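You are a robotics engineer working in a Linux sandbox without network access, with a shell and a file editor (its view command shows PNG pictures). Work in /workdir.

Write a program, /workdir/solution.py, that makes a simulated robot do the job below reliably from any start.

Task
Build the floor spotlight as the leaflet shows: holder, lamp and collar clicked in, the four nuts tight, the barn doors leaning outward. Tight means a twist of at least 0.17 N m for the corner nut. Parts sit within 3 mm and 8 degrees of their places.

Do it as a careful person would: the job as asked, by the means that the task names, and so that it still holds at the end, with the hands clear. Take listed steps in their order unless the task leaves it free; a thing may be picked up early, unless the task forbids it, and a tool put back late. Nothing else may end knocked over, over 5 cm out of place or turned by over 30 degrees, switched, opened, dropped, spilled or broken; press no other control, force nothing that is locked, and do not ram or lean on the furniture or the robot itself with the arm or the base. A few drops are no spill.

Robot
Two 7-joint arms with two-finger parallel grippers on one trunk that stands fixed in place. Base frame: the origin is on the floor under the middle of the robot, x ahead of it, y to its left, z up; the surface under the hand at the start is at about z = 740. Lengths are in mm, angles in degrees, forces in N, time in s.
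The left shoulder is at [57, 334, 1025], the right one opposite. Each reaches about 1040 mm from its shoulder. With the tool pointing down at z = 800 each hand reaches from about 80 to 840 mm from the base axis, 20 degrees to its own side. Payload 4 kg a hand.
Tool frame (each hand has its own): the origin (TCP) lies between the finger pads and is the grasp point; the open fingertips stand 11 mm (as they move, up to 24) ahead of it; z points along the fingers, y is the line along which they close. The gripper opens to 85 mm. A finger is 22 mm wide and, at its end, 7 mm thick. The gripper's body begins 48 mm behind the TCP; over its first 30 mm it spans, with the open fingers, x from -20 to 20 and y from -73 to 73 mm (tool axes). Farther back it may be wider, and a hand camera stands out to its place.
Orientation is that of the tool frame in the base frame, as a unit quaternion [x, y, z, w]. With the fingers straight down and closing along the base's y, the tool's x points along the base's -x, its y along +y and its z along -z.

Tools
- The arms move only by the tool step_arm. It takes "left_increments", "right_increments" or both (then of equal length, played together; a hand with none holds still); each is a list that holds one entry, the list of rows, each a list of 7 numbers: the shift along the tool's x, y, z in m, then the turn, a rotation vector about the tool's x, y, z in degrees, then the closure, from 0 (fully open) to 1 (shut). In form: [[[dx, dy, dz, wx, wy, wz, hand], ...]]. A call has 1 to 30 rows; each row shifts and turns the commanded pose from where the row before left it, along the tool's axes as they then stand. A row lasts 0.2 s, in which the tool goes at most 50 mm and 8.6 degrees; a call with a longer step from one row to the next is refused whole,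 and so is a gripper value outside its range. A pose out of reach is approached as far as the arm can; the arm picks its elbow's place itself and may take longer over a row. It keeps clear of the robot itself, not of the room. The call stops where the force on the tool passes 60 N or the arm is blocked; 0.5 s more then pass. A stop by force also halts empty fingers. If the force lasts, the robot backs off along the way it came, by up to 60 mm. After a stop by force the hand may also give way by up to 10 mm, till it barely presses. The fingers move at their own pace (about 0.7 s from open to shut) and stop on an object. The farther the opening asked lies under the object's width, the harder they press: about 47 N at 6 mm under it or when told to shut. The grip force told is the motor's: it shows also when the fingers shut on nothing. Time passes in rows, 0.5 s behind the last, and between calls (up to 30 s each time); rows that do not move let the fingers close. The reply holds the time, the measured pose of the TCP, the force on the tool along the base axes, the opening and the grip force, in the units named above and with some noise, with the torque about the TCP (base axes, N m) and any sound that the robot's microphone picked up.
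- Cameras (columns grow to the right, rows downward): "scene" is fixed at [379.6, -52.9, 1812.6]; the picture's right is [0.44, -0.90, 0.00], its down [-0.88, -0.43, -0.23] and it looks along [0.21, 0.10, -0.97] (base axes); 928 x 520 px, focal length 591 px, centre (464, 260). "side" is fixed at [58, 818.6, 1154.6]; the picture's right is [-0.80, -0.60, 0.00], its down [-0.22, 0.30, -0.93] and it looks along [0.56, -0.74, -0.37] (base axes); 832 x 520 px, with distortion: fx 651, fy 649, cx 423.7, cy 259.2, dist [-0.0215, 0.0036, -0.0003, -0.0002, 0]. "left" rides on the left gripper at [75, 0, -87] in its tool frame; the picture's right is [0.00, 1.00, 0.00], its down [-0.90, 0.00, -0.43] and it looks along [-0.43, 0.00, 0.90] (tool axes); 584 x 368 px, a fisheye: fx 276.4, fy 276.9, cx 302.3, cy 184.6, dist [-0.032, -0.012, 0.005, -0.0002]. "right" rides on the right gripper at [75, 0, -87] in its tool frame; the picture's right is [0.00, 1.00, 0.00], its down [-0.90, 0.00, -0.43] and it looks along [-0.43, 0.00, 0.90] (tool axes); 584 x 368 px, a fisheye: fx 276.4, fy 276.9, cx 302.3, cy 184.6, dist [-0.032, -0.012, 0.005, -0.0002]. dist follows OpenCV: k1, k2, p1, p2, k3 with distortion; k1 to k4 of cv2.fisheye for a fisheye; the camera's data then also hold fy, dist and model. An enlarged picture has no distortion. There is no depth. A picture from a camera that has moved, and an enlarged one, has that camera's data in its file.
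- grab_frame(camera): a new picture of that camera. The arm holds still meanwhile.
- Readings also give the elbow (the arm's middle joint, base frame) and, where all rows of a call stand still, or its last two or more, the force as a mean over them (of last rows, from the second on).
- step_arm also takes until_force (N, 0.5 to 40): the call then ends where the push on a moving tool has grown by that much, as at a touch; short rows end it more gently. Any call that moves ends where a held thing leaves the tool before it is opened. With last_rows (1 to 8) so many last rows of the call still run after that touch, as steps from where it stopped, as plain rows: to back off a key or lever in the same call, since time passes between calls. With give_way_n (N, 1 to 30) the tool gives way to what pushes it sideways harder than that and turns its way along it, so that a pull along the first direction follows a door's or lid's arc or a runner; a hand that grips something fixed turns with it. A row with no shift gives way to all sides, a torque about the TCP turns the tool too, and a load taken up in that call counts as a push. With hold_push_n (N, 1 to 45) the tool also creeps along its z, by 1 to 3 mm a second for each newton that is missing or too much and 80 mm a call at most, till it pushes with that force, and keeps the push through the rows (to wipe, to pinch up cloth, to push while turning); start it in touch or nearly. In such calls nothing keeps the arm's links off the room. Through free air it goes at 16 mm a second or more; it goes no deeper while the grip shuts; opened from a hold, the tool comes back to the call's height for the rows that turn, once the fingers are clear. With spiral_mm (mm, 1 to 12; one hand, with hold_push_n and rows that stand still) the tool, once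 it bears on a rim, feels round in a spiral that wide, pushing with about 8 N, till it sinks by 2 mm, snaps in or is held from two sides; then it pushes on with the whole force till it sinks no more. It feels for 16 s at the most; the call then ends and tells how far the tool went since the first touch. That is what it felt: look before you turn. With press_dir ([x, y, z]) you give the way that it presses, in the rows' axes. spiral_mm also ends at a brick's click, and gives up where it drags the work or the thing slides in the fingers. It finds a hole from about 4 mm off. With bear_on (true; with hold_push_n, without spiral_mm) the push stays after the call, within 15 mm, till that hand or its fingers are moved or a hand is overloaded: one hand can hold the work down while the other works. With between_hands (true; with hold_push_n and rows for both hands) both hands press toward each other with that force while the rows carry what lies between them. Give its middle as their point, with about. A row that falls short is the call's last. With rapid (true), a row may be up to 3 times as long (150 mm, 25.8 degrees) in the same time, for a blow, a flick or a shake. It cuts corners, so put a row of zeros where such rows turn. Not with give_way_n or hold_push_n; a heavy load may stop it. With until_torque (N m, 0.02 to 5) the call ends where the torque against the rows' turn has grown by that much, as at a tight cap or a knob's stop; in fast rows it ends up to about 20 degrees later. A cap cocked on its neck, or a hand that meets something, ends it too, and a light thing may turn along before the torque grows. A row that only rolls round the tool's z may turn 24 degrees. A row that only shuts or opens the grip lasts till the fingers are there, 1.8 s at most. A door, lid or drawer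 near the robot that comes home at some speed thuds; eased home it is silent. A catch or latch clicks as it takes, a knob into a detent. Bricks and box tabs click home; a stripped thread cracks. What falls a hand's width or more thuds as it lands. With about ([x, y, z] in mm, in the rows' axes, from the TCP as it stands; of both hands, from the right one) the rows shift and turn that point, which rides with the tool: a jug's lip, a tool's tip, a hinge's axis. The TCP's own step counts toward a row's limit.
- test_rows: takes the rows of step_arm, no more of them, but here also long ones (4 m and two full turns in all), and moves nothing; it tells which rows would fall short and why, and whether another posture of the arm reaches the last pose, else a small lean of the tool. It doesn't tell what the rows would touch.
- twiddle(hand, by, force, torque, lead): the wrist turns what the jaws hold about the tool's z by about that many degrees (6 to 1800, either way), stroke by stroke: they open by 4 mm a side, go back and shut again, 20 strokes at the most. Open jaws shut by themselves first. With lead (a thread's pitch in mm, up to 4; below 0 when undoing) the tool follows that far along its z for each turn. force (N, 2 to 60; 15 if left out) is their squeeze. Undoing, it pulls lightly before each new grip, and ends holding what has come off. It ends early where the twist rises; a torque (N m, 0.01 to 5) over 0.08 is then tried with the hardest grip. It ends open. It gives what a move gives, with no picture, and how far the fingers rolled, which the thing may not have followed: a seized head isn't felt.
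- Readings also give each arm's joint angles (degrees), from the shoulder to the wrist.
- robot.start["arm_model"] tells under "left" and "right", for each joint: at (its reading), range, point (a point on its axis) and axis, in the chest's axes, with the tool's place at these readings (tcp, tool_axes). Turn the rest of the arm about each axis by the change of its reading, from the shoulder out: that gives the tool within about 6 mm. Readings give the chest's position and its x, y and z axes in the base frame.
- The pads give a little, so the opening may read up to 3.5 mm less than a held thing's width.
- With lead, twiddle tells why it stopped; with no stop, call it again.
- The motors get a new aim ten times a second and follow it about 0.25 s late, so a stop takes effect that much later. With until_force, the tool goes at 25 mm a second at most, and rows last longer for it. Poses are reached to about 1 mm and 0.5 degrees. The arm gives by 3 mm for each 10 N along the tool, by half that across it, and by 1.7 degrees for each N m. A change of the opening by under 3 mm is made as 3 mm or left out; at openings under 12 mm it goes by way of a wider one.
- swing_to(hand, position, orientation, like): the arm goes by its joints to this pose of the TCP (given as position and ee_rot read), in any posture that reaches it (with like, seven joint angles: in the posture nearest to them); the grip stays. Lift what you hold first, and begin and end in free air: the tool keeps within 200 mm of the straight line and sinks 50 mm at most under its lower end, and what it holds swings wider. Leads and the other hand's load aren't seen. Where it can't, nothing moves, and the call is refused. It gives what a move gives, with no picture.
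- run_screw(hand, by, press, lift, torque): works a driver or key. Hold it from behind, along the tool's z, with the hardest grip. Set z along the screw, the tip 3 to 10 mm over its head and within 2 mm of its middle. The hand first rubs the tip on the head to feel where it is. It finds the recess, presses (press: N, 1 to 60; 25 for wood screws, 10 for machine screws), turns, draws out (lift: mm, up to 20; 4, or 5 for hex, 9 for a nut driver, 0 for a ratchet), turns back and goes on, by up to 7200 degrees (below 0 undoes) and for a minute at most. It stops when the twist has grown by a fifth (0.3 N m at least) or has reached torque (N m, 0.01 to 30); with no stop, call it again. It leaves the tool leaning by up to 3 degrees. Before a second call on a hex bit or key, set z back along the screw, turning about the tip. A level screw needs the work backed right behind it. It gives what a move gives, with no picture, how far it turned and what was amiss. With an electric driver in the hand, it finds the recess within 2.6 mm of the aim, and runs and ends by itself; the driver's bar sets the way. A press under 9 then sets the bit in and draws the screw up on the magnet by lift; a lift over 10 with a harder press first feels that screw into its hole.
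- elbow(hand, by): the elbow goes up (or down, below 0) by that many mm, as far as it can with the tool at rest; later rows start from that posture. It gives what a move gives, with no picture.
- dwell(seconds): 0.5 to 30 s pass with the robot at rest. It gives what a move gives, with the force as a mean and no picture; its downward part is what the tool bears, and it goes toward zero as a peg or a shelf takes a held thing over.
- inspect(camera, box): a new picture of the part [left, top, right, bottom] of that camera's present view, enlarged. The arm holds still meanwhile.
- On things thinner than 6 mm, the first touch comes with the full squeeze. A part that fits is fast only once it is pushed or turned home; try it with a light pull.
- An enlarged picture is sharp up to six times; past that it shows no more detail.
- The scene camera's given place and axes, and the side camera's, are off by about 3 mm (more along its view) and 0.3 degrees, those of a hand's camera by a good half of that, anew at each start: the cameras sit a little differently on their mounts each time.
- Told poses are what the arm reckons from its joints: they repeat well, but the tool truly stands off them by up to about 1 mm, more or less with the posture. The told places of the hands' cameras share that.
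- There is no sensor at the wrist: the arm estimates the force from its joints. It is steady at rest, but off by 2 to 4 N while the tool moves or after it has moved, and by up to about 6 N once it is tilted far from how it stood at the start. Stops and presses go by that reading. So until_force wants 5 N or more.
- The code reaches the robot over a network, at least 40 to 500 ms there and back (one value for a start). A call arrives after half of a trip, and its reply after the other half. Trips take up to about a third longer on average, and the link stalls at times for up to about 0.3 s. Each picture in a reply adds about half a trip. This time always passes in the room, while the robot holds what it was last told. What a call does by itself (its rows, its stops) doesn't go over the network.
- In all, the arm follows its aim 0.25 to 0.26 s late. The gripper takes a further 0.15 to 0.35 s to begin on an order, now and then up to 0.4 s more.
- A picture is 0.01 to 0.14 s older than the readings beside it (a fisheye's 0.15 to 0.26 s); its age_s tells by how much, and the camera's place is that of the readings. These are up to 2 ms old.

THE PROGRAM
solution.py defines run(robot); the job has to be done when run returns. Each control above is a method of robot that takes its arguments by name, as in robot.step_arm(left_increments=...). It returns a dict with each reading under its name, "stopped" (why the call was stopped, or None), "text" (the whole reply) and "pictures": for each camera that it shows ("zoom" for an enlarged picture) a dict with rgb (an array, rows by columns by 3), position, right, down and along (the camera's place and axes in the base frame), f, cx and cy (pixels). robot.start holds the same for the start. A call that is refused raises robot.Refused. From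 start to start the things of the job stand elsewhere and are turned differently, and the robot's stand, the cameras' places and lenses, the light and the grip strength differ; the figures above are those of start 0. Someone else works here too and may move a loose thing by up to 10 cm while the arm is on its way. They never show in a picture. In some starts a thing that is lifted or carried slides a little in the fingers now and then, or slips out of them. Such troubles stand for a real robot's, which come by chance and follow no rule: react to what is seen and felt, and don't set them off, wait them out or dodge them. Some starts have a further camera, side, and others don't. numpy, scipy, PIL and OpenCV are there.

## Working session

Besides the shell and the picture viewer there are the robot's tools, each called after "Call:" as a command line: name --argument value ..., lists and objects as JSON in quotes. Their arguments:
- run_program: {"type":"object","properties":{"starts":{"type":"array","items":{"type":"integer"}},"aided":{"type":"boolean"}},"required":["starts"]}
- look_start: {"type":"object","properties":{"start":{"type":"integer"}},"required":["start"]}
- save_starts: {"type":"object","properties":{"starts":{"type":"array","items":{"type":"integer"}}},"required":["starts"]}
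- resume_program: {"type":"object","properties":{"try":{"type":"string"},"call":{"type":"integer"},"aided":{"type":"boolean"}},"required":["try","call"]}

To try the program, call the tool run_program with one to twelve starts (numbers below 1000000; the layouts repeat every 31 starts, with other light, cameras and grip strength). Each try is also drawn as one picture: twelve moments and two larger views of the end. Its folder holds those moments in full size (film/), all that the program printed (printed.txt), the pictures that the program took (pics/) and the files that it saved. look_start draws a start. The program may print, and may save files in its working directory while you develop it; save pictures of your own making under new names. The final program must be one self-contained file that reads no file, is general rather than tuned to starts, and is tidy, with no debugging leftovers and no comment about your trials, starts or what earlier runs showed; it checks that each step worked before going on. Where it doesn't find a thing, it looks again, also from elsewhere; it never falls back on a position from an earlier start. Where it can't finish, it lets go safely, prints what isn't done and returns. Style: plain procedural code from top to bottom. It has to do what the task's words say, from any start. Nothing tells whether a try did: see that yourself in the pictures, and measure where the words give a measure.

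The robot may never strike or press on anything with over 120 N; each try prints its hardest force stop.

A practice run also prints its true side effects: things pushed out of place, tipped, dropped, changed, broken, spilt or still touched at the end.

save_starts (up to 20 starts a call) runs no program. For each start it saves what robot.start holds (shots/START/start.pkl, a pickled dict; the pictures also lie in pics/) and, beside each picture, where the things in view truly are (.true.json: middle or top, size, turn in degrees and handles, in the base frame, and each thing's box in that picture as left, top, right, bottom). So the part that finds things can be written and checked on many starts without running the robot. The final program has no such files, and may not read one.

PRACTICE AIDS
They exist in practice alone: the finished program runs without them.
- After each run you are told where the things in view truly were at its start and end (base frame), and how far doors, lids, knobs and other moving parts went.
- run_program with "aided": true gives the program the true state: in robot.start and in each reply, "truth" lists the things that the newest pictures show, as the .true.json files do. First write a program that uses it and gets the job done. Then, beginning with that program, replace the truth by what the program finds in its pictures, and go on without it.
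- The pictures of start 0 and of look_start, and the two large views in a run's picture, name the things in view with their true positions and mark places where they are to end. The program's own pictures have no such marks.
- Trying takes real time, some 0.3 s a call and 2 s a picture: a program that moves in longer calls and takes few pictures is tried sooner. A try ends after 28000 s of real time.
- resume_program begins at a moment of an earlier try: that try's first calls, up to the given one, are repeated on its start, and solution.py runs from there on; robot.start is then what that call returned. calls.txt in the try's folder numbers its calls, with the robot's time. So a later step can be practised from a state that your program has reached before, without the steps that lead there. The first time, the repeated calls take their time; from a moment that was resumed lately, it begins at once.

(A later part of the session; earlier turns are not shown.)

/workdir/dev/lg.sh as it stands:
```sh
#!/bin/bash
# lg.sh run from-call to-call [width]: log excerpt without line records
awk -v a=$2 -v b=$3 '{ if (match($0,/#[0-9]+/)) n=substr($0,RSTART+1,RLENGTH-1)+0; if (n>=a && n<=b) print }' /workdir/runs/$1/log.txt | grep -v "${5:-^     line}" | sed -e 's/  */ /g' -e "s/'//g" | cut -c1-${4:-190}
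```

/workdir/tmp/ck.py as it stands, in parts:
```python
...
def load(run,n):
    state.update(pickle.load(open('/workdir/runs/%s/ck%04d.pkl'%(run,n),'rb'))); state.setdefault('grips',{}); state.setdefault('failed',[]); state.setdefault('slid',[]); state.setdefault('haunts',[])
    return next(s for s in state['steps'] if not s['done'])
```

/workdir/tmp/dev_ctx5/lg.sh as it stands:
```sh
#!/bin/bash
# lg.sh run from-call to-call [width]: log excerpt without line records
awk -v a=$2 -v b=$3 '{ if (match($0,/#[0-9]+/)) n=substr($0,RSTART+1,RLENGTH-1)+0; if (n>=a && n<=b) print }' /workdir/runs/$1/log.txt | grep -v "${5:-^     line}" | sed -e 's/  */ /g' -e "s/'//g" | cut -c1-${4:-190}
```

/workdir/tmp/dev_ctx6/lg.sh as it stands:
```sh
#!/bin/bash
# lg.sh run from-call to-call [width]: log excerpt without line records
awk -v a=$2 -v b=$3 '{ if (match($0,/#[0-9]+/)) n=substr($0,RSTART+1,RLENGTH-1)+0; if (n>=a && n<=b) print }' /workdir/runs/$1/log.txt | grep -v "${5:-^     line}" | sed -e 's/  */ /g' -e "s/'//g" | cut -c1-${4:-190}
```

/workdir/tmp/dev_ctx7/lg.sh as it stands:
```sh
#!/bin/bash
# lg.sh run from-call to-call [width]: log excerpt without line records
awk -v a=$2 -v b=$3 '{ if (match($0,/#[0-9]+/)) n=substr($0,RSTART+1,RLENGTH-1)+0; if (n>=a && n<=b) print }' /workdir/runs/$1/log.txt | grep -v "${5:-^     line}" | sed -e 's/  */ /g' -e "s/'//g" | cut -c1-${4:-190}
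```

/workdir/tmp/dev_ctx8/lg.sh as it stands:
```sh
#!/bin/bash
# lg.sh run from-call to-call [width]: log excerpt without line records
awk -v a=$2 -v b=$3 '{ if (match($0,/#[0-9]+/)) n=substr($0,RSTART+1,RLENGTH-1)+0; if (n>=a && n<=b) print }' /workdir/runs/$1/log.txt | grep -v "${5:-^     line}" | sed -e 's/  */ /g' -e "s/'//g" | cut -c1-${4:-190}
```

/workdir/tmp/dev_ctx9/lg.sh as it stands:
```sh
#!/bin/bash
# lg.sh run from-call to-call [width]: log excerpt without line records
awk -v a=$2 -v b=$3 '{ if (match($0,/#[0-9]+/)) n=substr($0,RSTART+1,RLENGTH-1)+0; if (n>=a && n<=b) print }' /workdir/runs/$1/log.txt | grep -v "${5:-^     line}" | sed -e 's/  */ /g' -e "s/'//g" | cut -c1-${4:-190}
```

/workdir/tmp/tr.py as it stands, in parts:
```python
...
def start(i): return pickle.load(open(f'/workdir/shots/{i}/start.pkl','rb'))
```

Call:
run_program --starts '[130,135,136,139,149,150,152,153,154,128,133,171]' --aided true

```text
start 130: the program ran to its end; ended at 274 s after 205 calls; force stops 0; side effects: sp lamp is still touched; picture: runs/036_start130/film.png
truly, at the start (base frame, mm): spotlight chassis middle [617.0, 120.0, 806.0], turned -98.0 degrees; reflector middle [841.0, 377.0, 755.0], turned -66.0 degrees; spill ring middle [661.0, 520.0, 750.0], turned 119.0 degrees; louvred panel middle [519.0, 291.0, 786.0], turned -91.0 degrees; plain panel middle [561.0, 290.0, 786.0], turned -91.0 degrees; louvred panel middle [603.0, 290.0, 786.0], turned -91.0 degrees; plain panel middle [645.0, 289.0, 786.0], turned -91.0 degrees; lens mount middle [714.0, -102.0, 755.0], turned -3.0 degrees; stepped lens middle [775.0, 123.0, 749.0], turned -133.0 degrees; amber filter middle [526.0, -90.0, 752.0], turned -96.0 degrees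; barn door leaf middle [777.0, 476.0, 744.0], turned -30.0 degrees; barn door leaf middle [554.0, 467.0, 749.0], turned -100.0 degrees; barn door leaf middle [447.0, 207.0, 744.0], turned -56.0 degrees; barn door leaf middle [705.0, 292.0, 744.0], turned 91.0 degrees; lamp holder middle [779.0, 200.0, 752.0], turned -48.0 degrees; lamp capsule middle [715.0, 418.0, 748.0], turned -5.0 degrees
truly, at the end (base frame, mm): spotlight chassis middle [617.0, 120.0, 806.0], turned -98.0 degrees; reflector middle [617.0, 119.0, 789.0], turned -74.0 degrees; spill ring middle [661.0, 520.0, 750.0], turned 119.0 degrees; louvred panel middle [519.0, 291.0, 786.0], turned -91.0 degrees; plain panel middle [561.0, 290.0, 786.0], turned -91.0 degrees; louvred panel middle [603.0, 290.0, 786.0], turned -91.0 degrees; plain panel middle [645.0, 289.0, 786.0], turned -91.0 degrees; lens mount middle [714.0, -102.0, 755.0], turned -3.0 degrees; stepped lens middle [775.0, 123.0, 749.0], turned -133.0 degrees; amber filter middle [526.0, -90.0, 752.0], turned -96.0 degrees; barn door leaf middle [777.0, 476.0, 744.0], turned -30.0 degrees; barn door leaf middle [554.0, 467.0, 749.0], turned -100.0 degrees; barn door leaf middle [447.0, 207.0, 744.0], turned -56.0 degrees; barn door leaf middle [705.0, 292.0, 744.0], turned 91.0 degrees; lamp holder middle [617.0, 120.0, 786.0], turned -145.0 degrees; lamp capsule middle [598.0, 631.0, 1084.0], turned -147.0 degrees
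lamp: it found no way there; nothing moved
lamp: it found no way there; nothing moved
calls 202 sim 274 real 371 cpu 32 steps 2

start 135: the program ran to its end; ended at 2409 s after 1666 calls; force stops 0; side effects: none; picture: runs/036_start135/film.png
truly, at the start (base frame, mm): spotlight chassis middle [568.0, -62.0, 806.0], turned 170.0 degrees; reflector middle [634.0, 190.0, 755.0], turned -148.0 degrees; spill ring middle [449.0, 284.0, 750.0], turned 164.0 degrees; louvred panel middle [464.0, 82.0, 786.0], turned -90.0 degrees; plain panel middle [506.0, 82.0, 786.0], turned -90.0 degrees; louvred panel middle [548.0, 82.0, 786.0], turned -90.0 degrees; plain panel middle [590.0, 82.0, 786.0], turned -90.0 degrees; lens mount middle [640.0, -251.0, 754.0], turned 105.0 degrees; stepped lens middle [727.0, -387.0, 749.0], turned -80.0 degrees; amber filter middle [434.0, -300.0, 752.0], turned 175.0 degrees; barn door leaf middle [397.0, -60.0, 744.0], turned -67.0 degrees; barn door leaf middle [701.0, 389.0, 744.0], turned -99.0 degrees; barn door leaf middle [763.0, 293.0, 744.0], turned -120.0 degrees; barn door leaf middle [627.0, 295.0, 744.0], turned -83.0 degrees; lamp holder middle [450.0, -235.0, 752.0], turned 114.0 degrees; lamp capsule middle [721.0, 59.0, 747.0], turned 172.0 degrees
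truly, at the end (base frame, mm): spotlight chassis middle [568.0, -62.0, 806.0], turned 170.0 degrees; reflector middle [568.0, -61.0, 789.0], turned -174.0 degrees; spill ring middle [569.0, -60.0, 808.0], turned -117.0 degrees; louvred panel middle [576.0, -18.0, 814.0], turned -10.0 degrees; plain panel middle [524.0, -54.0, 814.0], turned -100.0 degrees; louvred panel middle [561.0, -106.0, 814.0], turned 170.0 degrees; plain panel middle [612.0, -69.0, 814.0], turned -100.0 degrees; lens mount middle [569.0, -62.0, 861.0], turned 170.0 degrees; stepped lens middle [570.0, -61.0, 870.0], turned -90.0 degrees; amber filter middle [570.0, -61.0, 892.0], turned 170.0 degrees; barn door leaf middle [577.0, -17.0, 901.0], turned -10.0 degrees; barn door leaf middle [614.0, -70.0, 901.0], turned -100.0 degrees; barn door leaf middle [524.0, -53.0, 901.0], turned 80.0 degrees; barn door leaf middle [560.0, -107.0, 901.0], turned 170.0 degrees; lamp holder middle [568.0, -62.0, 786.0], turned 133.0 degrees; lamp capsule middle [568.0, -62.0, 809.0], turned -47.0 degrees
leaf: the leaf is not where it was
The spotlight is built.
calls 1666 sim 2409 real 3794 cpu 145 steps 20

start 136: the program ran to its end; ended at 2626 s after 1551 calls; force stops 0; side effects: none; picture: runs/036_start136/film.png
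truly, at the start (base frame, mm): spotlight chassis middle [620.0, 108.0, 806.0], turned -17.0 degrees; reflector middle [400.0, 559.0, 755.0], turned -122.0 degrees; spill ring middle [504.0, 545.0, 750.0], turned 128.0 degrees; louvred panel middle [421.0, 280.0, 786.0], turned -88.0 degrees; plain panel middle [463.0, 282.0, 786.0], turned -88.0 degrees; louvred panel middle [505.0, 283.0, 786.0], turned -88.0 degrees; plain panel middle [547.0, 285.0, 786.0], turned -88.0 degrees; lens mount middle [622.0, -88.0, 755.0], turned -88.0 degrees; stepped lens middle [482.0, -105.0, 749.0], turned -28.0 degrees; amber filter middle [780.0, -265.0, 752.0], turned -17.0 degrees; barn door leaf middle [367.0, 320.0, 746.0], turned 90.0 degrees; barn door leaf middle [393.0, 41.0, 744.0], turned -64.0 degrees; barn door leaf middle [516.0, 449.0, 751.0], turned -84.0 degrees; barn door leaf middle [681.0, 447.0, 744.0], turned 68.0 degrees; lamp holder middle [599.0, 257.0, 752.0], turned -138.0 degrees; lamp capsule middle [469.0, 172.0, 747.0], turned -147.0 degrees
truly, at the end (base frame, mm): spotlight chassis middle [620.0, 108.0, 806.0], turned -17.0 degrees; reflector middle [620.0, 108.0, 789.0], turned -139.0 degrees; spill ring middle [621.0, 107.0, 808.0], turned 36.0 degrees; louvred panel middle [607.0, 64.0, 814.0], turned -17.0 degrees; plain panel middle [662.0, 94.0, 814.0], turned -106.0 degrees; louvred panel middle [632.0, 151.0, 814.0], turned -17.0 degrees; plain panel middle [577.0, 120.0, 814.0], turned -107.0 degrees; lens mount middle [661.0, -115.0, 754.0], turned -76.0 degrees; stepped lens middle [482.0, -105.0, 749.0], turned -28.0 degrees; amber filter middle [780.0, -265.0, 752.0], turned -17.0 degrees; barn door leaf middle [367.0,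 320.0, 746.0], turned 90.0 degrees; barn door leaf middle [393.0, 41.0, 744.0], turned -64.0 degrees; barn door leaf middle [516.0, 449.0, 751.0], turned -84.0 degrees; barn door leaf middle [681.0, 447.0, 744.0], turned 68.0 degrees; lamp holder middle [620.0, 108.0, 786.0], turned -170.0 degrees; lamp capsule middle [620.0, 108.0, 809.0], turned -144.0 degrees
Not done: mount, nut, nut, nut, nut, lens, collar, filter, leaf, leaf, leaf, leaf
calls 1551 sim 2626 real 2819 cpu 168 steps 8

start 139: the program ran to its end; ended at 3697 s after 2062 calls; force stops 0; side effects: none; picture: runs/036_start139/film.png
truly, at the start (base frame, mm): spotlight chassis middle [548.0, 36.0, 806.0], turned -84.0 degrees; reflector middle [674.0, 362.0, 755.0], turned 28.0 degrees; spill ring middle [380.0, 450.0, 750.0], turned 148.0 degrees; louvred panel middle [450.0, 228.0, 786.0], turned -90.0 degrees; plain panel middle [492.0, 228.0, 786.0], turned -90.0 degrees; louvred panel middle [534.0, 228.0, 786.0], turned -90.0 degrees; plain panel middle [576.0, 228.0, 786.0], turned -90.0 degrees; lens mount middle [595.0, -144.0, 755.0], turned -98.0 degrees; stepped lens middle [405.0, 5.0, 749.0], turned -171.0 degrees; amber filter middle [462.0, -269.0, 752.0], turned 95.0 degrees; barn door leaf middle [700.0, 538.0, 744.0], turned -20.0 degrees; barn door leaf middle [375.0, 91.0, 744.0], turned -91.0 degrees; barn door leaf middle [783.0, 355.0, 744.0], turned 144.0 degrees; barn door leaf middle [719.0, 67.0, 744.0], turned 63.0 degrees; lamp holder middle [549.0, 470.0, 752.0], turned 12.0 degrees; lamp capsule middle [587.0, 304.0, 747.0], turned -131.0 degrees
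truly, at the end (base frame, mm): spotlight chassis middle [548.0, 36.0, 806.0], turned -84.0 degrees; reflector middle [549.0, 36.0, 789.0], turned -57.0 degrees; spill ring middle [549.0, 35.0, 808.0], turned 49.0 degrees; louvred panel middle [593.0, 40.0, 814.0], turned -84.0 degrees; plain panel middle [554.0, -9.0, 814.0], turned 6.0 degrees; louvred panel middle [504.0, 31.0, 814.0], turned -84.0 degrees; plain panel middle [544.0, 80.0, 814.0], turned 6.0 degrees; lens mount middle [549.0, 36.0, 861.0], turned -84.0 degrees; stepped lens middle [549.0, 36.0, 870.0], turned -91.0 degrees; amber filter middle [548.0, 36.0, 892.0], turned -84.0 degrees; barn door leaf middle [553.0, -10.0, 901.0], turned -174.0 degrees; barn door leaf middle [594.0, 41.0, 901.0], turned -84.0 degrees; barn door leaf middle [544.0, 82.0, 901.0], turned 6.0 degrees; barn door leaf middle [503.0, 32.0, 901.0], turned 96.0 degrees; lamp holder middle [548.0, 36.0, 786.0], turned 33.0 degrees; lamp capsule middle [548.0, 36.0, 809.0], turned 79.0 degrees
lamp: the lamp could not be gripped
lamp: the lamp is not where it was
The spotlight is built.
calls 2062 sim 3697 real 4838 cpu 192 steps 20

start 149: the program ran to its end; ended at 3490 s after 1969 calls; force stops 0; side effects: sp lens on the floor; picture: runs/036_start149/film.png
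truly, at the start (base frame, mm): spotlight chassis middle [583.0, -38.0, 806.0], turned -165.0 degrees; reflector middle [647.0, 354.0, 755.0], turned -105.0 degrees; spill ring middle [806.0, 315.0, 750.0], turned -164.0 degrees; louvred panel middle [567.0, 145.0, 786.0], turned -96.0 degrees; plain panel middle [609.0, 141.0, 786.0], turned -96.0 degrees; louvred panel middle [651.0, 136.0, 786.0], turned -96.0 degrees; plain panel middle [692.0, 131.0, 786.0], turned -96.0 degrees; lens mount middle [745.0, -281.0, 754.0], turned -96.0 degrees; stepped lens middle [488.0, -450.0, 749.0], turned -161.0 degrees; amber filter middle [562.0, -305.0, 752.0], turned -84.0 degrees; barn door leaf middle [823.0, 40.0, 744.0], turned 10.0 degrees; barn door leaf middle [721.0, 463.0, 744.0], turned 168.0 degrees; barn door leaf middle [509.0, 180.0, 746.0], turned 55.0 degrees; barn door leaf middle [814.0, -63.0, 744.0], turned -92.0 degrees; lamp holder middle [611.0, 213.0, 752.0], turned 170.0 degrees; lamp capsule middle [851.0, 129.0, 747.0], turned -52.0 degrees
truly, at the end (base frame, mm): 
reflector: the reflector has slipped
reflector: the reflector is not where it was
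lens: the arm was stopped on its way
lens: the lens is not where it was
lens: no lens is to be seen
lens: no lens is to be seen
lens: no lens is to be seen
Not done: lens, collar, filter, leaf, leaf, leaf, leaf
calls 1969 sim 3490 real 4515 cpu 235 steps 13

start 150: the program ran to its end; ended at 2653 s after 1756 calls; force stops 0; side effects: none; picture: runs/036_start150/film.png
truly, at the start (base frame, mm): spotlight chassis middle [612.0, 143.0, 806.0], turned -129.0 degrees; reflector middle [689.0, 427.0, 755.0], turned 125.0 degrees; spill ring middle [834.0, 432.0, 750.0], turned -37.0 degrees; louvred panel middle [472.0, 306.0, 786.0], turned -86.0 degrees; plain panel middle [514.0, 309.0, 786.0], turned -86.0 degrees; louvred panel middle [555.0, 312.0, 786.0], turned -86.0 degrees; plain panel middle [597.0, 315.0, 786.0], turned -86.0 degrees; lens mount middle [694.0, -60.0, 755.0], turned -84.0 degrees; stepped lens middle [478.0, -38.0, 749.0], turned -93.0 degrees; amber filter middle [636.0, -334.0, 752.0], turned -40.0 degrees; barn door leaf middle [447.0, 157.0, 744.0], turned 59.0 degrees; barn door leaf middle [801.0, 535.0, 744.0], turned -30.0 degrees; barn door leaf middle [495.0, 570.0, 744.0], turned -154.0 degrees; barn door leaf middle [426.0, 210.0, 748.0], turned 5.0 degrees; lamp holder middle [749.0, 274.0, 752.0], turned -12.0 degrees; lamp capsule middle [647.0, 511.0, 747.0], turned 178.0 degrees
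truly, at the end (base frame, mm): spotlight chassis middle [612.0, 143.0, 806.0], turned -129.0 degrees; reflector middle [611.0, 144.0, 789.0], turned 101.0 degrees; spill ring middle [612.0, 144.0, 808.0], turned 13.0 degrees; louvred panel middle [647.0, 114.0, 814.0], turned 51.0 degrees; plain panel middle [584.0, 107.0, 814.0], turned -39.0 degrees; louvred panel middle [577.0, 172.0, 814.0], turned 51.0 degrees; plain panel middle [640.0, 178.0, 814.0], turned -39.0 degrees; lens mount middle [612.0, 144.0, 861.0], turned -39.0 degrees; stepped lens middle [612.0, 144.0, 870.0], turned 33.0 degrees; amber filter middle [613.0, 144.0, 892.0], turned -129.0 degrees; barn door leaf middle [577.0, 173.0, 901.0], turned 51.0 degrees; barn door leaf middle [583.0, 108.0, 901.0], turned 141.0 degrees; barn door leaf middle [648.0, 115.0, 901.0], turned -129.0 degrees; barn door leaf middle [641.0, 180.0, 901.0], turned -39.0 degrees; lamp holder middle [612.0, 143.0, 786.0], turned 129.0 degrees; lamp capsule middle [612.0, 143.0, 809.0], turned 105.0 degrees
The spotlight is built.
calls 1756 sim 2653 real 3932 cpu 141 steps 20

start 152: the program ran to its end; ended at 2766 s after 1757 calls; force stops 0; side effects: none; picture: runs/036_start152/film.png
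truly, at the start (base frame, mm): spotlight chassis middle [608.0, 38.0, 806.0], turned -97.0 degrees; reflector middle [550.0, 374.0, 755.0], turned 178.0 degrees; spill ring middle [749.0, 254.0, 750.0], turned 168.0 degrees; louvred panel middle [444.0, 199.0, 786.0], turned -96.0 degrees; plain panel middle [485.0, 195.0, 786.0], turned -96.0 degrees; louvred panel middle [527.0, 191.0, 786.0], turned -96.0 degrees; plain panel middle [569.0, 187.0, 786.0], turned -96.0 degrees; lens mount middle [629.0, -189.0, 755.0], turned -4.0 degrees; stepped lens middle [341.0, -419.0, 749.0], turned -72.0 degrees; amber filter middle [424.0, -328.0, 752.0], turned -140.0 degrees; barn door leaf middle [746.0, 421.0, 744.0], turned -2.0 degrees; barn door leaf middle [550.0, 486.0, 744.0], turned -155.0 degrees; barn door leaf middle [661.0, 296.0, 744.0], turned -82.0 degrees; barn door leaf middle [446.0, 412.0, 744.0], turned 0.0 degrees; lamp holder middle [811.0, 342.0, 752.0], turned -168.0 degrees; lamp capsule middle [675.0, 156.0, 747.0], turned -124.0 degrees
truly, at the end (base frame, mm): spotlight chassis middle [607.0, 38.0, 806.0], turned -97.0 degrees; reflector middle [607.0, 38.0, 789.0], turned 6.0 degrees; spill ring middle [607.0, 38.0, 808.0], turned 67.0 degrees; louvred panel middle [651.0, 31.0, 814.0], turned -97.0 degrees; plain panel middle [602.0, -8.0, 814.0], turned -7.0 degrees; louvred panel middle [563.0, 43.0, 814.0], turned -97.0 degrees; plain panel middle [614.0, 82.0, 814.0], turned -7.0 degrees; lens mount middle [608.0, 38.0, 861.0], turned -6.0 degrees; stepped lens middle [608.0, 39.0, 870.0], turned 71.0 degrees; amber filter middle [608.0, 37.0, 892.0], turned -96.0 degrees; barn door leaf middle [562.0, 43.0, 901.0], turned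 84.0 degrees; barn door leaf middle [653.0, 32.0, 901.0], turned -96.0 degrees; barn door leaf middle [602.0, -8.0, 901.0], turned 174.0 degrees; barn door leaf middle [613.0, 83.0, 901.0], turned -6.0 degrees; lamp holder middle [607.0, 38.0, 786.0], turned -176.0 degrees; lamp capsule middle [607.0, 38.0, 809.0], turned -134.0 degrees
The spotlight is built.
calls 1757 sim 2766 real 4212 cpu 150 steps 20

start 153: the program ran to its end; ended at 2215 s after 1410 calls; force stops 0; side effects: none; picture: runs/036_start153/film.png
truly, at the start (base frame, mm): spotlight chassis middle [577.0, -114.0, 806.0], turned 179.0 degrees; reflector middle [818.0, 159.0, 755.0], turned -25.0 degrees; spill ring middle [855.0, 297.0, 750.0], turned 1.0 degrees; louvred panel middle [565.0, 54.0, 786.0], turned -98.0 degrees; plain panel middle [607.0, 48.0, 786.0], turned -98.0 degrees; louvred panel middle [648.0, 42.0, 786.0], turned -98.0 degrees; plain panel middle [690.0, 37.0, 786.0], turned -98.0 degrees; lens mount middle [744.0, -361.0, 755.0], turned 8.0 degrees; stepped lens middle [859.0, -474.0, 749.0], turned -72.0 degrees; amber filter middle [471.0, -358.0, 752.0], turned -42.0 degrees; barn door leaf middle [501.0, 225.0, 744.0], turned -126.0 degrees; barn door leaf middle [599.0, 312.0, 744.0], turned -127.0 degrees; barn door leaf middle [684.0, 341.0, 744.0], turned 177.0 degrees; barn door leaf middle [813.0, 78.0, 752.0], turned -170.0 degrees; lamp holder middle [741.0, -70.0, 752.0], turned 117.0 degrees; lamp capsule middle [783.0, -211.0, 747.0], turned 122.0 degrees
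truly, at the end (base frame, mm): spotlight chassis middle [577.0, -114.0, 806.0], turned 179.0 degrees; reflector middle [578.0, -114.0, 789.0], turned 5.0 degrees; spill ring middle [577.0, -114.0, 808.0], turned 0.0 degrees; louvred panel middle [577.0, -159.0, 814.0], turned 179.0 degrees; plain panel middle [623.0, -115.0, 814.0], turned -91.0 degrees; louvred panel middle [578.0, -69.0, 814.0], turned -1.0 degrees; plain panel middle [532.0, -114.0, 814.0], turned -91.0 degrees; lens mount middle [578.0, -114.0, 861.0], turned 90.0 degrees; stepped lens middle [578.0, -113.0, 870.0], turned -118.0 degrees; amber filter middle [578.0, -113.0, 892.0], turned 180.0 degrees; barn door leaf middle [578.0, -68.0, 901.0], turned 0.0 degrees; barn door leaf middle [577.0, -159.0, 901.0], turned 180.0 degrees; barn door leaf middle [623.0, -114.0, 901.0], turned -90.0 degrees; barn door leaf middle [532.0, -113.0, 901.0], turned 90.0 degrees; lamp holder middle [577.0, -114.0, 786.0], turned 117.0 degrees; lamp capsule middle [577.0, -114.0, 809.0], turned -38.0 degrees
nut: the nut has slipped
nut: the nut is not where it was
The spotlight is built.
calls 1410 sim 2215 real 3646 cpu 109 steps 20

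start 154: the program ran to its end; ended at 2872 s after 1781 calls; force stops 0; side effects: none; picture: runs/036_start154/film.png
truly, at the start (base frame, mm): spotlight chassis middle [602.0, 266.0, 806.0], turned -164.0 degrees; reflector middle [746.0, 599.0, 755.0], turned 111.0 degrees; spill ring middle [612.0, 624.0, 750.0], turned 7.0 degrees; louvred panel middle [479.0, 387.0, 786.0], turned -78.0 degrees; plain panel middle [520.0, 396.0, 786.0], turned -78.0 degrees; louvred panel middle [561.0, 404.0, 786.0], turned -78.0 degrees; plain panel middle [602.0, 413.0, 786.0], turned -78.0 degrees; lens mount middle [601.0, -79.0, 747.0], turned 90.0 degrees; stepped lens middle [519.0, 123.0, 749.0], turned 102.0 degrees; amber filter middle [802.0, -129.0, 752.0], turned 0.0 degrees; barn door leaf middle [447.0, 227.0, 744.0], turned -104.0 degrees; barn door leaf middle [670.0, 733.0, 744.0], turned 10.0 degrees; barn door leaf middle [743.0, 356.0, 744.0], turned -25.0 degrees; barn door leaf middle [411.0, 423.0, 744.0], turned -169.0 degrees; lamp holder middle [658.0, 429.0, 752.0], turned 6.0 degrees; lamp capsule middle [516.0, 627.0, 747.0], turned 71.0 degrees
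truly, at the end (base frame, mm): spotlight chassis middle [603.0, 266.0, 806.0], turned -164.0 degrees; reflector middle [603.0, 266.0, 789.0], turned 82.0 degrees; spill ring middle [603.0, 267.0, 808.0], turned 36.0 degrees; louvred panel middle [614.0, 222.0, 814.0], turned 16.0 degrees; plain panel middle [559.0, 253.0, 814.0], turned -74.0 degrees; louvred panel middle [590.0, 309.0, 814.0], turned 16.0 degrees; plain panel middle [646.0, 277.0, 814.0], turned -74.0 degrees; lens mount middle [604.0, 265.0, 861.0], turned 16.0 degrees; stepped lens middle [604.0, 265.0, 870.0], turned 27.0 degrees; amber filter middle [604.0, 266.0, 892.0], turned -165.0 degrees; barn door leaf middle [648.0, 277.0, 901.0], turned -75.0 degrees; barn door leaf middle [559.0, 254.0, 901.0], turned 105.0 degrees; barn door leaf middle [615.0, 221.0, 901.0], turned -165.0 degrees; barn door leaf middle [592.0, 310.0, 901.0], turned 15.0 degrees; lamp holder middle [603.0, 266.0, 786.0], turned -9.0 degrees; lamp capsule middle [603.0, 266.0, 809.0], turned -105.0 degrees
reflector: the reflector will not go in
lamp: it found no way there; nothing moved
nut: the nut will not go in
leaf: the arm was stopped on its way
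leaf: the leaf is not where it was
leaf: the arm was stopped on its way
leaf: the leaf is not where it was
leaf: the leaf has slipped
leaf: the leaf is not where it was
The spotlight is built.
calls 1780 sim 2872 real 4381 cpu 146 steps 20

start 128: the program ran to its end; ended at 2571 s after 1564 calls; force stops 0; side effects: none; picture: runs/036_start128/film.png
truly, at the start (base frame, mm): spotlight chassis middle [537.0, 259.0, 806.0], turned -59.0 degrees; reflector middle [500.0, 590.0, 755.0], turned -54.0 degrees; spill ring middle [457.0, 680.0, 750.0], turned 133.0 degrees; louvred panel middle [402.0, 390.0, 786.0], turned -75.0 degrees; plain panel middle [443.0, 400.0, 786.0], turned -75.0 degrees; louvred panel middle [483.0, 411.0, 786.0], turned -75.0 degrees; plain panel middle [524.0, 422.0, 786.0], turned -75.0 degrees; lens mount middle [565.0, 43.0, 747.0], turned -153.0 degrees; stepped lens middle [593.0, -159.0, 749.0], turned 165.0 degrees; amber filter middle [602.0, -70.0, 752.0], turned -166.0 degrees; barn door leaf middle [359.0, 332.0, 744.0], turned -131.0 degrees; barn door leaf middle [330.0, 613.0, 744.0], turned -145.0 degrees; barn door leaf middle [664.0, 561.0, 744.0], turned -3.0 degrees; barn door leaf middle [559.0, 485.0, 744.0], turned 176.0 degrees; lamp holder middle [350.0, 422.0, 752.0], turned -58.0 degrees; lamp capsule middle [675.0, 298.0, 747.0], turned -114.0 degrees
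truly, at the end (base frame, mm): spotlight chassis middle [537.0, 259.0, 806.0], turned -59.0 degrees; reflector middle [537.0, 259.0, 789.0], turned -162.0 degrees; spill ring middle [538.0, 259.0, 808.0], turned 161.0 degrees; louvred panel middle [498.0, 236.0, 814.0], turned -60.0 degrees; plain panel middle [560.0, 220.0, 814.0], turned 30.0 degrees; louvred panel middle [576.0, 281.0, 814.0], turned -59.0 degrees; plain panel middle [515.0, 298.0, 814.0], turned 31.0 degrees; lens mount middle [537.0, 259.0, 861.0], turned -149.0 degrees; stepped lens middle [538.0, 259.0, 870.0], turned -169.0 degrees; amber filter middle [537.0, 259.0, 892.0], turned -59.0 degrees; barn door leaf middle [576.0, 283.0, 901.0], turned -59.0 degrees; barn door leaf middle [498.0, 235.0, 901.0], turned 121.0 degrees; barn door leaf middle [514.0, 299.0, 901.0], turned 31.0 degrees; barn door leaf middle [560.0, 219.0, 901.0], turned -149.0 degrees; lamp holder middle [537.0, 259.0, 786.0], turned -42.0 degrees; lamp capsule middle [537.0, 259.0, 809.0], turned 164.0 degrees
lamp: the lamp is not where it was
ring: the ring has slipped
ring: the ring is not where it was
lens: the lens has slipped
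lens: the lens is not where it was
leaf: the leaf has slipped
leaf: the leaf is not where it was
The spotlight is built.
calls 1564 sim 2570 real 3990 cpu 135 steps 20

start 133: the program ran to its end; ended at 2360 s after 1613 calls; force stops 0; side effects: none; picture: runs/036_start133/film.png
truly, at the start (base frame, mm): spotlight chassis middle [572.0, 193.0, 806.0], turned 105.0 degrees; reflector middle [619.0, 589.0, 755.0], turned 7.0 degrees; spill ring middle [528.0, 584.0, 750.0], turned -51.0 degrees; louvred panel middle [427.0, 341.0, 786.0], turned -84.0 degrees; plain panel middle [469.0, 346.0, 786.0], turned -84.0 degrees; louvred panel middle [511.0, 350.0, 786.0], turned -84.0 degrees; plain panel middle [553.0, 354.0, 786.0], turned -84.0 degrees; lens mount middle [689.0, -36.0, 753.0], turned 147.0 degrees; stepped lens middle [386.0, 201.0, 749.0], turned 16.0 degrees; amber filter middle [458.0, -10.0, 752.0], turned 34.0 degrees; barn door leaf middle [399.0, 493.0, 755.0], turned -175.0 degrees; barn door leaf middle [432.0, 593.0, 744.0], turned 84.0 degrees; barn door leaf middle [329.0, 380.0, 744.0], turned 2.0 degrees; barn door leaf middle [470.0, 483.0, 759.0], turned -87.0 degrees; lamp holder middle [583.0, 444.0, 752.0], turned -60.0 degrees; lamp capsule middle [448.0, 244.0, 747.0], turned -149.0 degrees
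truly, at the end (base frame, mm): spotlight chassis middle [572.0, 193.0, 806.0], turned 105.0 degrees; reflector middle [573.0, 193.0, 789.0], turned -51.0 degrees; spill ring middle [573.0, 193.0, 808.0], turned -122.0 degrees; louvred panel middle [615.0, 204.0, 814.0], turned -75.0 degrees; plain panel middle [584.0, 149.0, 814.0], turned 15.0 degrees; louvred panel middle [528.0, 181.0, 814.0], turned -75.0 degrees; plain panel middle [561.0, 236.0, 814.0], turned 15.0 degrees; lens mount middle [572.0, 193.0, 861.0], turned -165.0 degrees; stepped lens middle [571.0, 193.0, 870.0], turned 17.0 degrees; amber filter middle [572.0, 194.0, 892.0], turned 105.0 degrees; barn door leaf middle [583.0, 149.0, 901.0], turned -165.0 degrees; barn door leaf middle [527.0, 182.0, 901.0], turned 105.0 degrees; barn door leaf middle [616.0, 206.0, 901.0], turned -75.0 degrees; barn door leaf middle [559.0, 238.0, 901.0], turned 15.0 degrees; lamp holder middle [572.0, 193.0, 786.0], turned -150.0 degrees; lamp capsule middle [572.0, 193.0, 809.0], turned -112.0 degrees
nut: the arm was stopped on its way
nut: the nut is not where it was
nut: the arm was stopped on its way
nut: the nut is not where it was
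nut: the nut could not be gripped
filter: the filter could not be gripped
leaf: the arm was stopped on its way
leaf: the leaf is not where it was
The spotlight is built.
calls 1613 sim 2360 real 3890 cpu 150 steps 20

start 171: the program ran to its end; ended at 3042 s after 1842 calls; force stops 0; side effects: none; picture: runs/036_start171/film.png
truly, at the start (base frame, mm): spotlight chassis middle [440.0, 472.0, 806.0], turned -51.0 degrees; reflector middle [210.0, 499.0, 755.0], turned -47.0 degrees; spill ring middle [149.0, 791.0, 750.0], turned -59.0 degrees; louvred panel middle [239.0, 547.0, 786.0], turned -51.0 degrees; plain panel middle [271.0, 574.0, 786.0], turned -51.0 degrees; louvred panel middle [304.0, 600.0, 786.0], turned -51.0 degrees; plain panel middle [337.0, 627.0, 786.0], turned -51.0 degrees; lens mount middle [802.0, 299.0, 747.0], turned 76.0 degrees; stepped lens middle [367.0, 333.0, 749.0], turned -108.0 degrees; amber filter middle [528.0, 350.0, 752.0], turned -54.0 degrees; barn door leaf middle [72.0, 709.0, 744.0], turned 54.0 degrees; barn door leaf middle [296.0, 459.0, 744.0], turned -47.0 degrees; barn door leaf middle [343.0, 901.0, 744.0], turned -103.0 degrees; barn door leaf middle [480.0, 628.0, 744.0], turned -6.0 degrees; lamp holder middle [300.0, 697.0, 752.0], turned -89.0 degrees; lamp capsule middle [381.0, 679.0, 747.0], turned 5.0 degrees
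truly, at the end (base frame, mm): spotlight chassis middle [439.0, 472.0, 806.0], turned -51.0 degrees; reflector middle [438.0, 472.0, 789.0], turned 37.0 degrees; spill ring middle [439.0, 472.0, 808.0], turned -158.0 degrees; louvred panel middle [403.0, 444.0, 814.0], turned 129.0 degrees; plain panel middle [467.0, 436.0, 814.0], turned -141.0 degrees; louvred panel middle [474.0, 500.0, 814.0], turned 129.0 degrees; plain panel middle [410.0, 506.0, 814.0], turned -141.0 degrees; lens mount middle [440.0, 472.0, 861.0], turned 39.0 degrees; stepped lens middle [440.0, 472.0, 870.0], turned -53.0 degrees; amber filter middle [440.0, 472.0, 892.0], turned -51.0 degrees; barn door leaf middle [469.0, 436.0, 901.0], turned -141.0 degrees; barn door leaf middle [405.0, 443.0, 901.0], turned 129.0 degrees; barn door leaf middle [476.0, 501.0, 901.0], turned -51.0 degrees; barn door leaf middle [411.0, 508.0, 901.0], turned 39.0 degrees; lamp holder middle [439.0, 472.0, 786.0], turned 175.0 degrees; lamp capsule middle [439.0, 472.0, 809.0], turned 94.0 degrees
nut: the nut is not where it was
collar: the arm was stopped on its way
collar: the collar is not where it was
leaf: the leaf is not where it was
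leaf: the leaf is not where it was
leaf: the leaf has slipped
leaf: the leaf is not where it was
The spotlight is built.
calls 1842 sim 3042 real 4540 cpu 342 steps 20
```

```bash
cd /workdir; dev/lg.sh 036_start130 150 205 330 | grep -v "STEP\|truth" | tail -26; grep -B3 -A3 "REFUSED" runs/036_start154/log.txt | cut -c1-330
```

```text
 elbow left [111.3, -91.5, 107.5, 16.4, 17.5, 105.8, 107.2]
 travel left [552.3 735.5 835.0] ways 1 lack 0 err [-1.1 0.2 0.7] [0.2 0.3 0.2] q [111 -92 108 16 18 106 107] 7s
 > refine #177 t247 real341
 locate lamp 0.77 at [609.4 638.9 748.4] moved [-0.3 0.9 1.0] [-0.1 -0.1 -0.1] o0179_031.jpg 0.0s
 plan 2.6 first:left lean60 w15 gap25 gc1.3 last:left lean30 w15 gap4 gc1.3 1.3s
 > pick_up #179 t248 real344
 elbow left [117.6, -84.8, 163.3, 32.1, -35.2, 94.8, 123.2]
 travel left [582.8 684.2 778.3] ways 1 lack 0 err [0.5 -0.2 -0.1] [-0.1 -0.3 -0.0] q [118 -85 163 32 -35 95 123] 4s
 locate lamp 0.78 at [609.5 638.8 747.8] moved [0.1 -0.1 0.4] [-0.2 -0.1 0.1] o0185_032.jpg 0.0s
 #187 t259 step_arm {until_force: 8} [595.8 661.7 763.4] F [-4.2 1.1 1.7] w 22.8 
 shut left 14.4 F [-4.3 1.0 1.9]
 locate lamp 0.80 at [609.3 639.1 787.6] moved [0.1 0.1 0.1] [0.0 0.0 0.7] o0191_033.jpg 0.1s
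 plan 0.0 last:left lean30 w15 gap4 gc1.3 0.0s
 > put_home #191 t263 real357
 !! test_rows left hand would fall short: row 22, 23, 24 (row 22: joint 1 at its end (1 is at the shoulder); short by 4.0 mm and 1.0 degrees; another posture of the arm reaches the last pose)
 !! REFUSED swing_to it found no way there; nothing moved
 > recover #194 t266 real362
 plan 0.0 last:left lean30 w15 gap4 gc1.3 0.0s
 > put_home #195 t269 real364
 !! test_rows left hand would fall short: row 20 (row 20: joint 1 at its end (1 is at the shoulder); short by 34.0 mm and 8.0 degrees; another posture of the arm reaches the last pose)
 !! REFUSED swing_to it found no way there; nothing moved
 > recover #198 t270 real366
 plan 0.0 last:left lean30 w15 gap4 gc1.3 0.0s
 > put_home #199 t273 real369
 !! test_rows left hand would fall short: row 20 (row 20: joint 1 at its end (1 is at the shoulder); short by 32.0 mm and 8.0 degrees; another posture of the arm reaches the last pose)
 !! REFUSED swing_to it found no way there; nothing moved
STEP 2 lamp #204
  plan 8.2 first:left lean61 w15 gap6 gc1.7 last:left lean30 w15 gap1 gc1.7  1.8s
  !! test_rows left hand would fall short: row 19, 20 (row 19: joint 1 at its end (1 is at the shoulder); short by 11.0 mm and 4.0 degrees; another posture of the arm reaches the last pose)
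  !! REFUSED swing_to it found no way there; nothing moved
  > recover #209 t319 real408
STEP 2 lamp #210
  plan 8.2 first:left lean61 w15 gap6 gc1.7 last:left lean30 w15 gap1 gc1.7  1.7s
```

```bash
cd /workdir && dev/lg.sh 036_start130 110 177 260 | grep "travel\|elbow\|test_rows\|swing\| > " | tail -22; echo; dev/lg.sh 036_start154 170 235 260 | grep "travel\|elbow\|test_rows\|swing\| > "; python3 - <<'EOF'
import pickle
s=pickle.load(open('/workdir/shots/0/start.pkl','rb'))
print([j['range'] for j in (s['arm_model']['left']['joints'] if 'joints' in s['arm_model']['left'] else [])])
EOF
```

```text
 elbow left [146.4, -66.0, 119.0, 36.8, 39.2, 92.2, -6.4]
 travel left [709.7 461.0 924.7] ways 2 lack 0 err [-0.9 0.5 -0.1] [-0.1 0.2 -0.0] q [146 -66 119 37 39 92 -6] 7s
 elbow left [153.5, -31.9, 156.0, 98.2, 25.1, 29.6, -18.5]
 travel left [642.9 408.2 914.4] ways 1 lack 0 err [0.3 -0.3 -0.0] [0.2 -0.3 0.0] q [154 -32 156 98 25 30 -18] 4s
 travel left [721.2 374.7 924.7] ways 1 lack 0 err [-0.3 -0.0 -0.1] [-0.1 0.1 0.1] q [175 -59 158 36 32 90 -15] 2s
 elbow left [165.4, -58.1, 165.0, 47.0, 13.0, 76.2, -80.0]
 travel left [714.5 412.6 864.8] ways 1 lack 0 err [0.2 -0.3 0.2] [-0.2 0.0 0.0] q [165 -58 165 47 13 76 -80] 5s
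 > refine #140 t194 real285
 > pick_up #142 t195 real291
 travel left [714.7 413.0 794.8] ways 1 lack 0 err [0.2 0.2 -0.1] [-0.0 -0.0 0.1] q [162 -64 155 52 24 69 -86] 1s
 > set_down #153 t208 real306
 elbow left [139.7, -57.8, 159.3, 60.9, 20.2, 64.7, 79.9]
 travel left [607.3 642.5 807.5] ways 2 lack 0 err [0.6 -0.6 0.0] [0.0 0.1 -0.2] q [140 -58 159 61 20 65 80] 10s
 > make_sure #159 t223 real321
 > study #159 t223 real321
 elbow left [129.4, -53.5, 157.1, 49.3, 4.1, 81.2, 6.5]
 travel left [587.9 676.6 924.7] ways 1 lack 0 err [-0.3 0.2 0.1] [-0.1 -0.2 -0.3] q [129 -54 157 49 4 81 6] 5s
 travel left [545.4 602.8 914.4] ways 1 lack 0 err [-0.2 -0.3 -0.3] [0.2 -0.1 0.3] q [129 -29 154 104 28 27 -22] 2s
 travel left [630.6 600.7 924.7] ways 1 lack 0 err [-0.1 -0.3 -0.5] [-0.2 -0.0 -0.0] q [152 -53 160 49 30 84 -18] 2s
 elbow left [111.3, -91.5, 107.5, 16.4, 17.5, 105.8, 107.2]
 travel left [552.3 735.5 835.0] ways 1 lack 0 err [-1.1 0.2 0.7] [0.2 0.3 0.2] q [111 -92 108 16 18 106 107] 7s
 > refine #177 t247 real341

 > pick_up #171 t248 real337
 elbow left [131.4, -48.4, 157.5, 85.4, 21.8, 50.3, 40.7]
 travel left [514.1 627.8 798.3] ways 1 lack 0 err [-0.1 -0.1 0.1] [0.1 -0.2 0.2] q [131 -48 158 85 22 50 41] 3s
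 > set_down #183 t262 real352
 elbow left [145.1, -71.7, 149.6, 32.0, 23.1, 65.9, -68.6]
 travel left [774.8 636.6 810.5] ways 2 lack 0 err [-0.4 1.1 1.0] [0.3 -0.3 0.0] q [145 -72 150 32 23 66 -69] 10s
 > make_sure #189 t278 real368
 > study #189 t278 real368
 elbow left [134.8, -53.1, 157.6, 55.7, 0.3, 56.1, 12.7]
 travel left [707.9 655.0 914.1] ways 1 lack 0 err [-0.1 -0.1 -0.5] [-0.1 0.0 0.4] q [135 -53 158 56 0 56 13] 6s
 travel left [665.1 589.2 879.5] ways 1 lack 0 err [-0.8 0.9 -1.1] [-0.4 -0.1 0.0] q [150 -38 175 106 1 -8 3] 3s
 elbow left [155.2, -53.3, 154.5, 56.1, -136.1, -62.1, 149.0]
 travel left [742.2 574.9 914.1] ways 1 lack 0 err [0.1 0.5 1.2] [0.2 -0.2 -0.3] q [ 155 -53 154 56 -136 -62 149] 10s
 !! test_rows left hand would fall short: row 19, 20 (row 19: joint 1 at its end (1 is at the shoulder); short by 11.0 mm and 4.0 degrees; another posture of the arm reaches the last pose)
 !! REFUSED swing_to it found no way there; nothing moved
 > recover #209 t319 real408
 elbow left [173.9, -78.0, 146.1, 44.3, 94.8, 88.4, -128.7]
 travel left [768.6 524.9 835.0] ways 1 lack 0 err [0.1 -0.1 0.5] [-0.2 0.1 -0.2] q [ 174 -78 146 44 95 88 -129] 5s
 > refine #214 t330 real416
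 elbow left [150.8, -65.8, 151.1, 34.2, 33.3, 72.2, -78.6]
 travel left [760.5 617.3 866.7] ways 1 lack 0 err [-0.6 0.1 0.6] [0.4 0.0 0.1] q [151 -66 151 34 33 72 -79] 6s
 > refine #220 t339 real425
 > pick_up #222 t341 real429
 elbow left [173.3, -82.1, 160.0, 40.0, 85.9, 77.4, -128.6]
 travel left [774.9 585.5 780.2] ways 2 lack 0 err [0.3 -0.6 -0.2] [-0.1 -0.1 0.1] q [ 173 -82 160 40 86 77 -129] 6s
 > put_home #234 t358 real446
 elbow left [175.2, -41.5, 132.9, 89.2, 62.0, 76.7, 59.6]
 travel left [593.8 252.1 940.7] ways 2 lack 0 err [-0.5 -0.6 -0.1] [0.1 -0.3 -0.1] q [175 -42 133 89 62 77 60] 11s
[]
```

```bash
cd /workdir && cat > tmp/fl.py <<'EOF'
import glob,re,sys
for f in sorted(glob.glob('/workdir/runs/%s_*/log.txt'%sys.argv[1])):
    last={}; act=''; 
    for l in open(f):
        if l.startswith('  > '): act=' '.join(l.split()[1:3])
        m=re.match(r'\s+travel (\w+) (\[.*?\]).* q \[(.*?)\]',l)
        if m:
            q=list(map(int,m[3].split())); h=m[1]
            if h in last and (q[1]<0)!=(last[h][0][1]<0): print(f[14:-8],act,h,last[h][1],last[h][0],'->',m[2],q)
            last[h]=q,m[2]
EOF
python3 tmp/fl.py '03[56]' | sed -e 's/, / /g' -e 's/\.[0-9]//g'
```

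```text
036_start154 study #510 left [197 706 960] [83 -20 149 103 12 61 -8] -> [584 -78 868] [40 53 0 57 6 64 -43]
```

```bash
cd /workdir && for s in 130 154; do head -8 runs/036_start$s/log.txt | cut -c1-200; done; python3 - <<'EOF'
import pickle,glob,re
for i in range(31):
    s=pickle.load(open('/workdir/shots/%d/start.pkl'%i,'rb'))
    q=[[round(x) for x in s[h+'_joint angles']] for h in ('left','right')]
    if min(q[0][1],q[1][1])<15 or i in (6,30): print(i,q)
print(s['arm_model']['left'].keys(), s['arm_model']['left'].get('range'))
EOF
for f in runs/03[056]_*/log.txt; do grep -m2 "travel" $f | sed -e 's/.*travel \([lr]\).* q/\1/' -e 's/  */ /g' | tr '\n' ' '; done
```

```text
  > find_chassis #12 t10 real12
  > survey #12 t10 real12
   travel left [197.0 706.0 960.0] ways 1 lack 0 err [-0.1 0.6 0.6] [-0.1 -0.2 0.0] q [ 74 -22 136 103  17  62 -14] 8s
   travel right [197.0 -706.0 960.0] ways 1 lack 0 err [1.2 0.4 0.5] [-0.2 0.1 0.3] q [-47  19  30 103 -10  61  11] 8s
STEP 0 holder #29
  plan 1.9 first:left lean8 w24 gap18 gc0.5 last:left lean8 w24 gap5 gc0.5  0.6s
   elbow left [175.2, -65.9, 130.5, 42.9, 47.8, 76.9, -26.3]
     line left err [-0.0 -0.8 -0.5] [-0.0 0.1 -0.1]
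  > find_chassis #12 t11 real12
  > survey #12 t11 real12
   travel left [197.0 706.0 960.0] ways 1 lack 0 err [-0.4 0.0 1.3] [0.1 -0.1 0.0] q [ 78 -20 142 103  14  61 -11] 8s
   elbow right [-63.4, 17.5, 8.7, 102.4, -3.0, 60.3, 3.5]
   travel right [197.0 -706.0 960.0] ways 1 lack 0 err [0.4 0.2 0.4] [-0.0 -0.0 0.4] q [-63  18   9 102  -3  60   4] 11s
STEP 0 holder #30
  plan 1.8 first:left lean0 w24 gap7 gc0.5 last:left lean0 w24 gap7 gc0.5  2.1s
   elbow left [159.8, -49.6, 161.9, 65.6, 14.9, 66.8, 17.1]
3 [[-24, 0, 3, 97, 0, 83, -153], [53, 26, 4, 71, -2, 84, 131]]
6 [[-35, 36, -75, 91, 35, 80, 137], [-7, 29, -42, 77, 20, 81, 146]]
7 [[5, 14, -23, 89, 5, 78, 152], [1, 15, -31, 81, 7, 86, 149]]
30 [[2, 34, 45, 75, -24, 81, -138], [39, 18, -6, 86, 2, 76, 135]]
dict_keys(['at', 'range', 'point', 'axis', 'slides', 'tcp', 'tool_axes']) [[-175.0, 175.0], [-126.0, 126.0], [-175.0, 175.0], [2.0, 145.0], [-175.0, 175.0], [-117.0, 117.0], [-175.0, 175.0]]
l3 -15 9s r3 25 8s l3 46 8s r3 10 8s l3 25 4s r3 70 8s l3 17 4s r3 70 9s l3 -20 4s r3 44 8s l3 31 9s r3 -23 8s l3 30 9s r3 -6 8s l3 40 8s r3 -28 4s l3 -17 5s r3 70 9s l3 11 4s r3 73 8s l3 -7 9s r3 27 8s l3 -14 8s r3 38 8s l [-63 17 9 102 -3 60 3] 4s r [-41 20 39 103 -14 62 15] 10s l [-78 18 -11 102 4 60 -4] 8s r [-56 18 19 103 -7 60 7] 11s l [-69 18 1 102 -1 60 1] 9s r [-51 18 25 103 -8 61 9] 9s l [-75 18 -6 102 2 60 -2] 8s r [-36 21 46 103 -16 63 18] 8s l [-86 19 -21 101 8 61 -8] 4s r [-51 18 25 103 -8 61 9] 12s l [-78 18 -10 102 4 60 -3] 9s r [-37 21 44 103 -16 62 17] 9s l [-52 18 24 103 -8 61 9] 5s r [-49 18 28 103 -10 61 11] 12s l [-51 18 25 103 -9 61 9] 9s r [-83 19 -16 102 6 60 -6] 8s l [-39 20 41 103 -15 62 16] 10s r [-77 18 -8 102 3 60 -2] 4s l [-49 18 27 103 -10 61 10] 10s r [-84 19 -17 102 6 60 -6] 8s l [-45 19 33 103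 -12 61 12] 9s r [-66 18 6 102 -2 60 2] 8s l [-51 18 25 103 -8 61 9] 10s r [-86 19 -21 102 8 60 -8] 9s l [-80 18 -13 102 5 60 -4] 9s r [-39 20 41 103 -15 62 16] 9s l [ 74 -22 136 103 17 62 -14] 8s r [-47 19 30 103 -10 61 11] 8s l [-54 18 21 103 -7 61 8] 4s r [-59 18 15 102 -5 61 6] 11s l [-46 19 32 103 -12 61 12] 9s r [-78 18 -9 102 3 60 -3] 8s l [-97 22 -36 101 14 62 -14] 4s r [-44 19 34 103 -12 61 13] 9s l [-78 18 -10 102 3 60 -3] 9s r [-49 18 28 103 -10 61 11] 9s l [-45 19 33 103 -12 61 12] 10s r [-70 18 0 102 0 60 1] 4s l [-39 20 42 103 -16 62 16] 8s r [-36 21 45 104 -17 62 18] 9s l [-54 18 21 103 -7 61 7] 9s r [-64 17 8 103 -3 60 3] 9s l [-38 21 44 104 -16 62 17] 9s r [-73 18 -4 102 2 60 -1] 4s l [ 78 -20 142 103 14 61 -11] 8s r [-63 18 9 102 -3 60 4] 11s l [-61 18 12 102 -4 60 5] 5s r [-52 18 23 103 -8 61 9] 11s 
```

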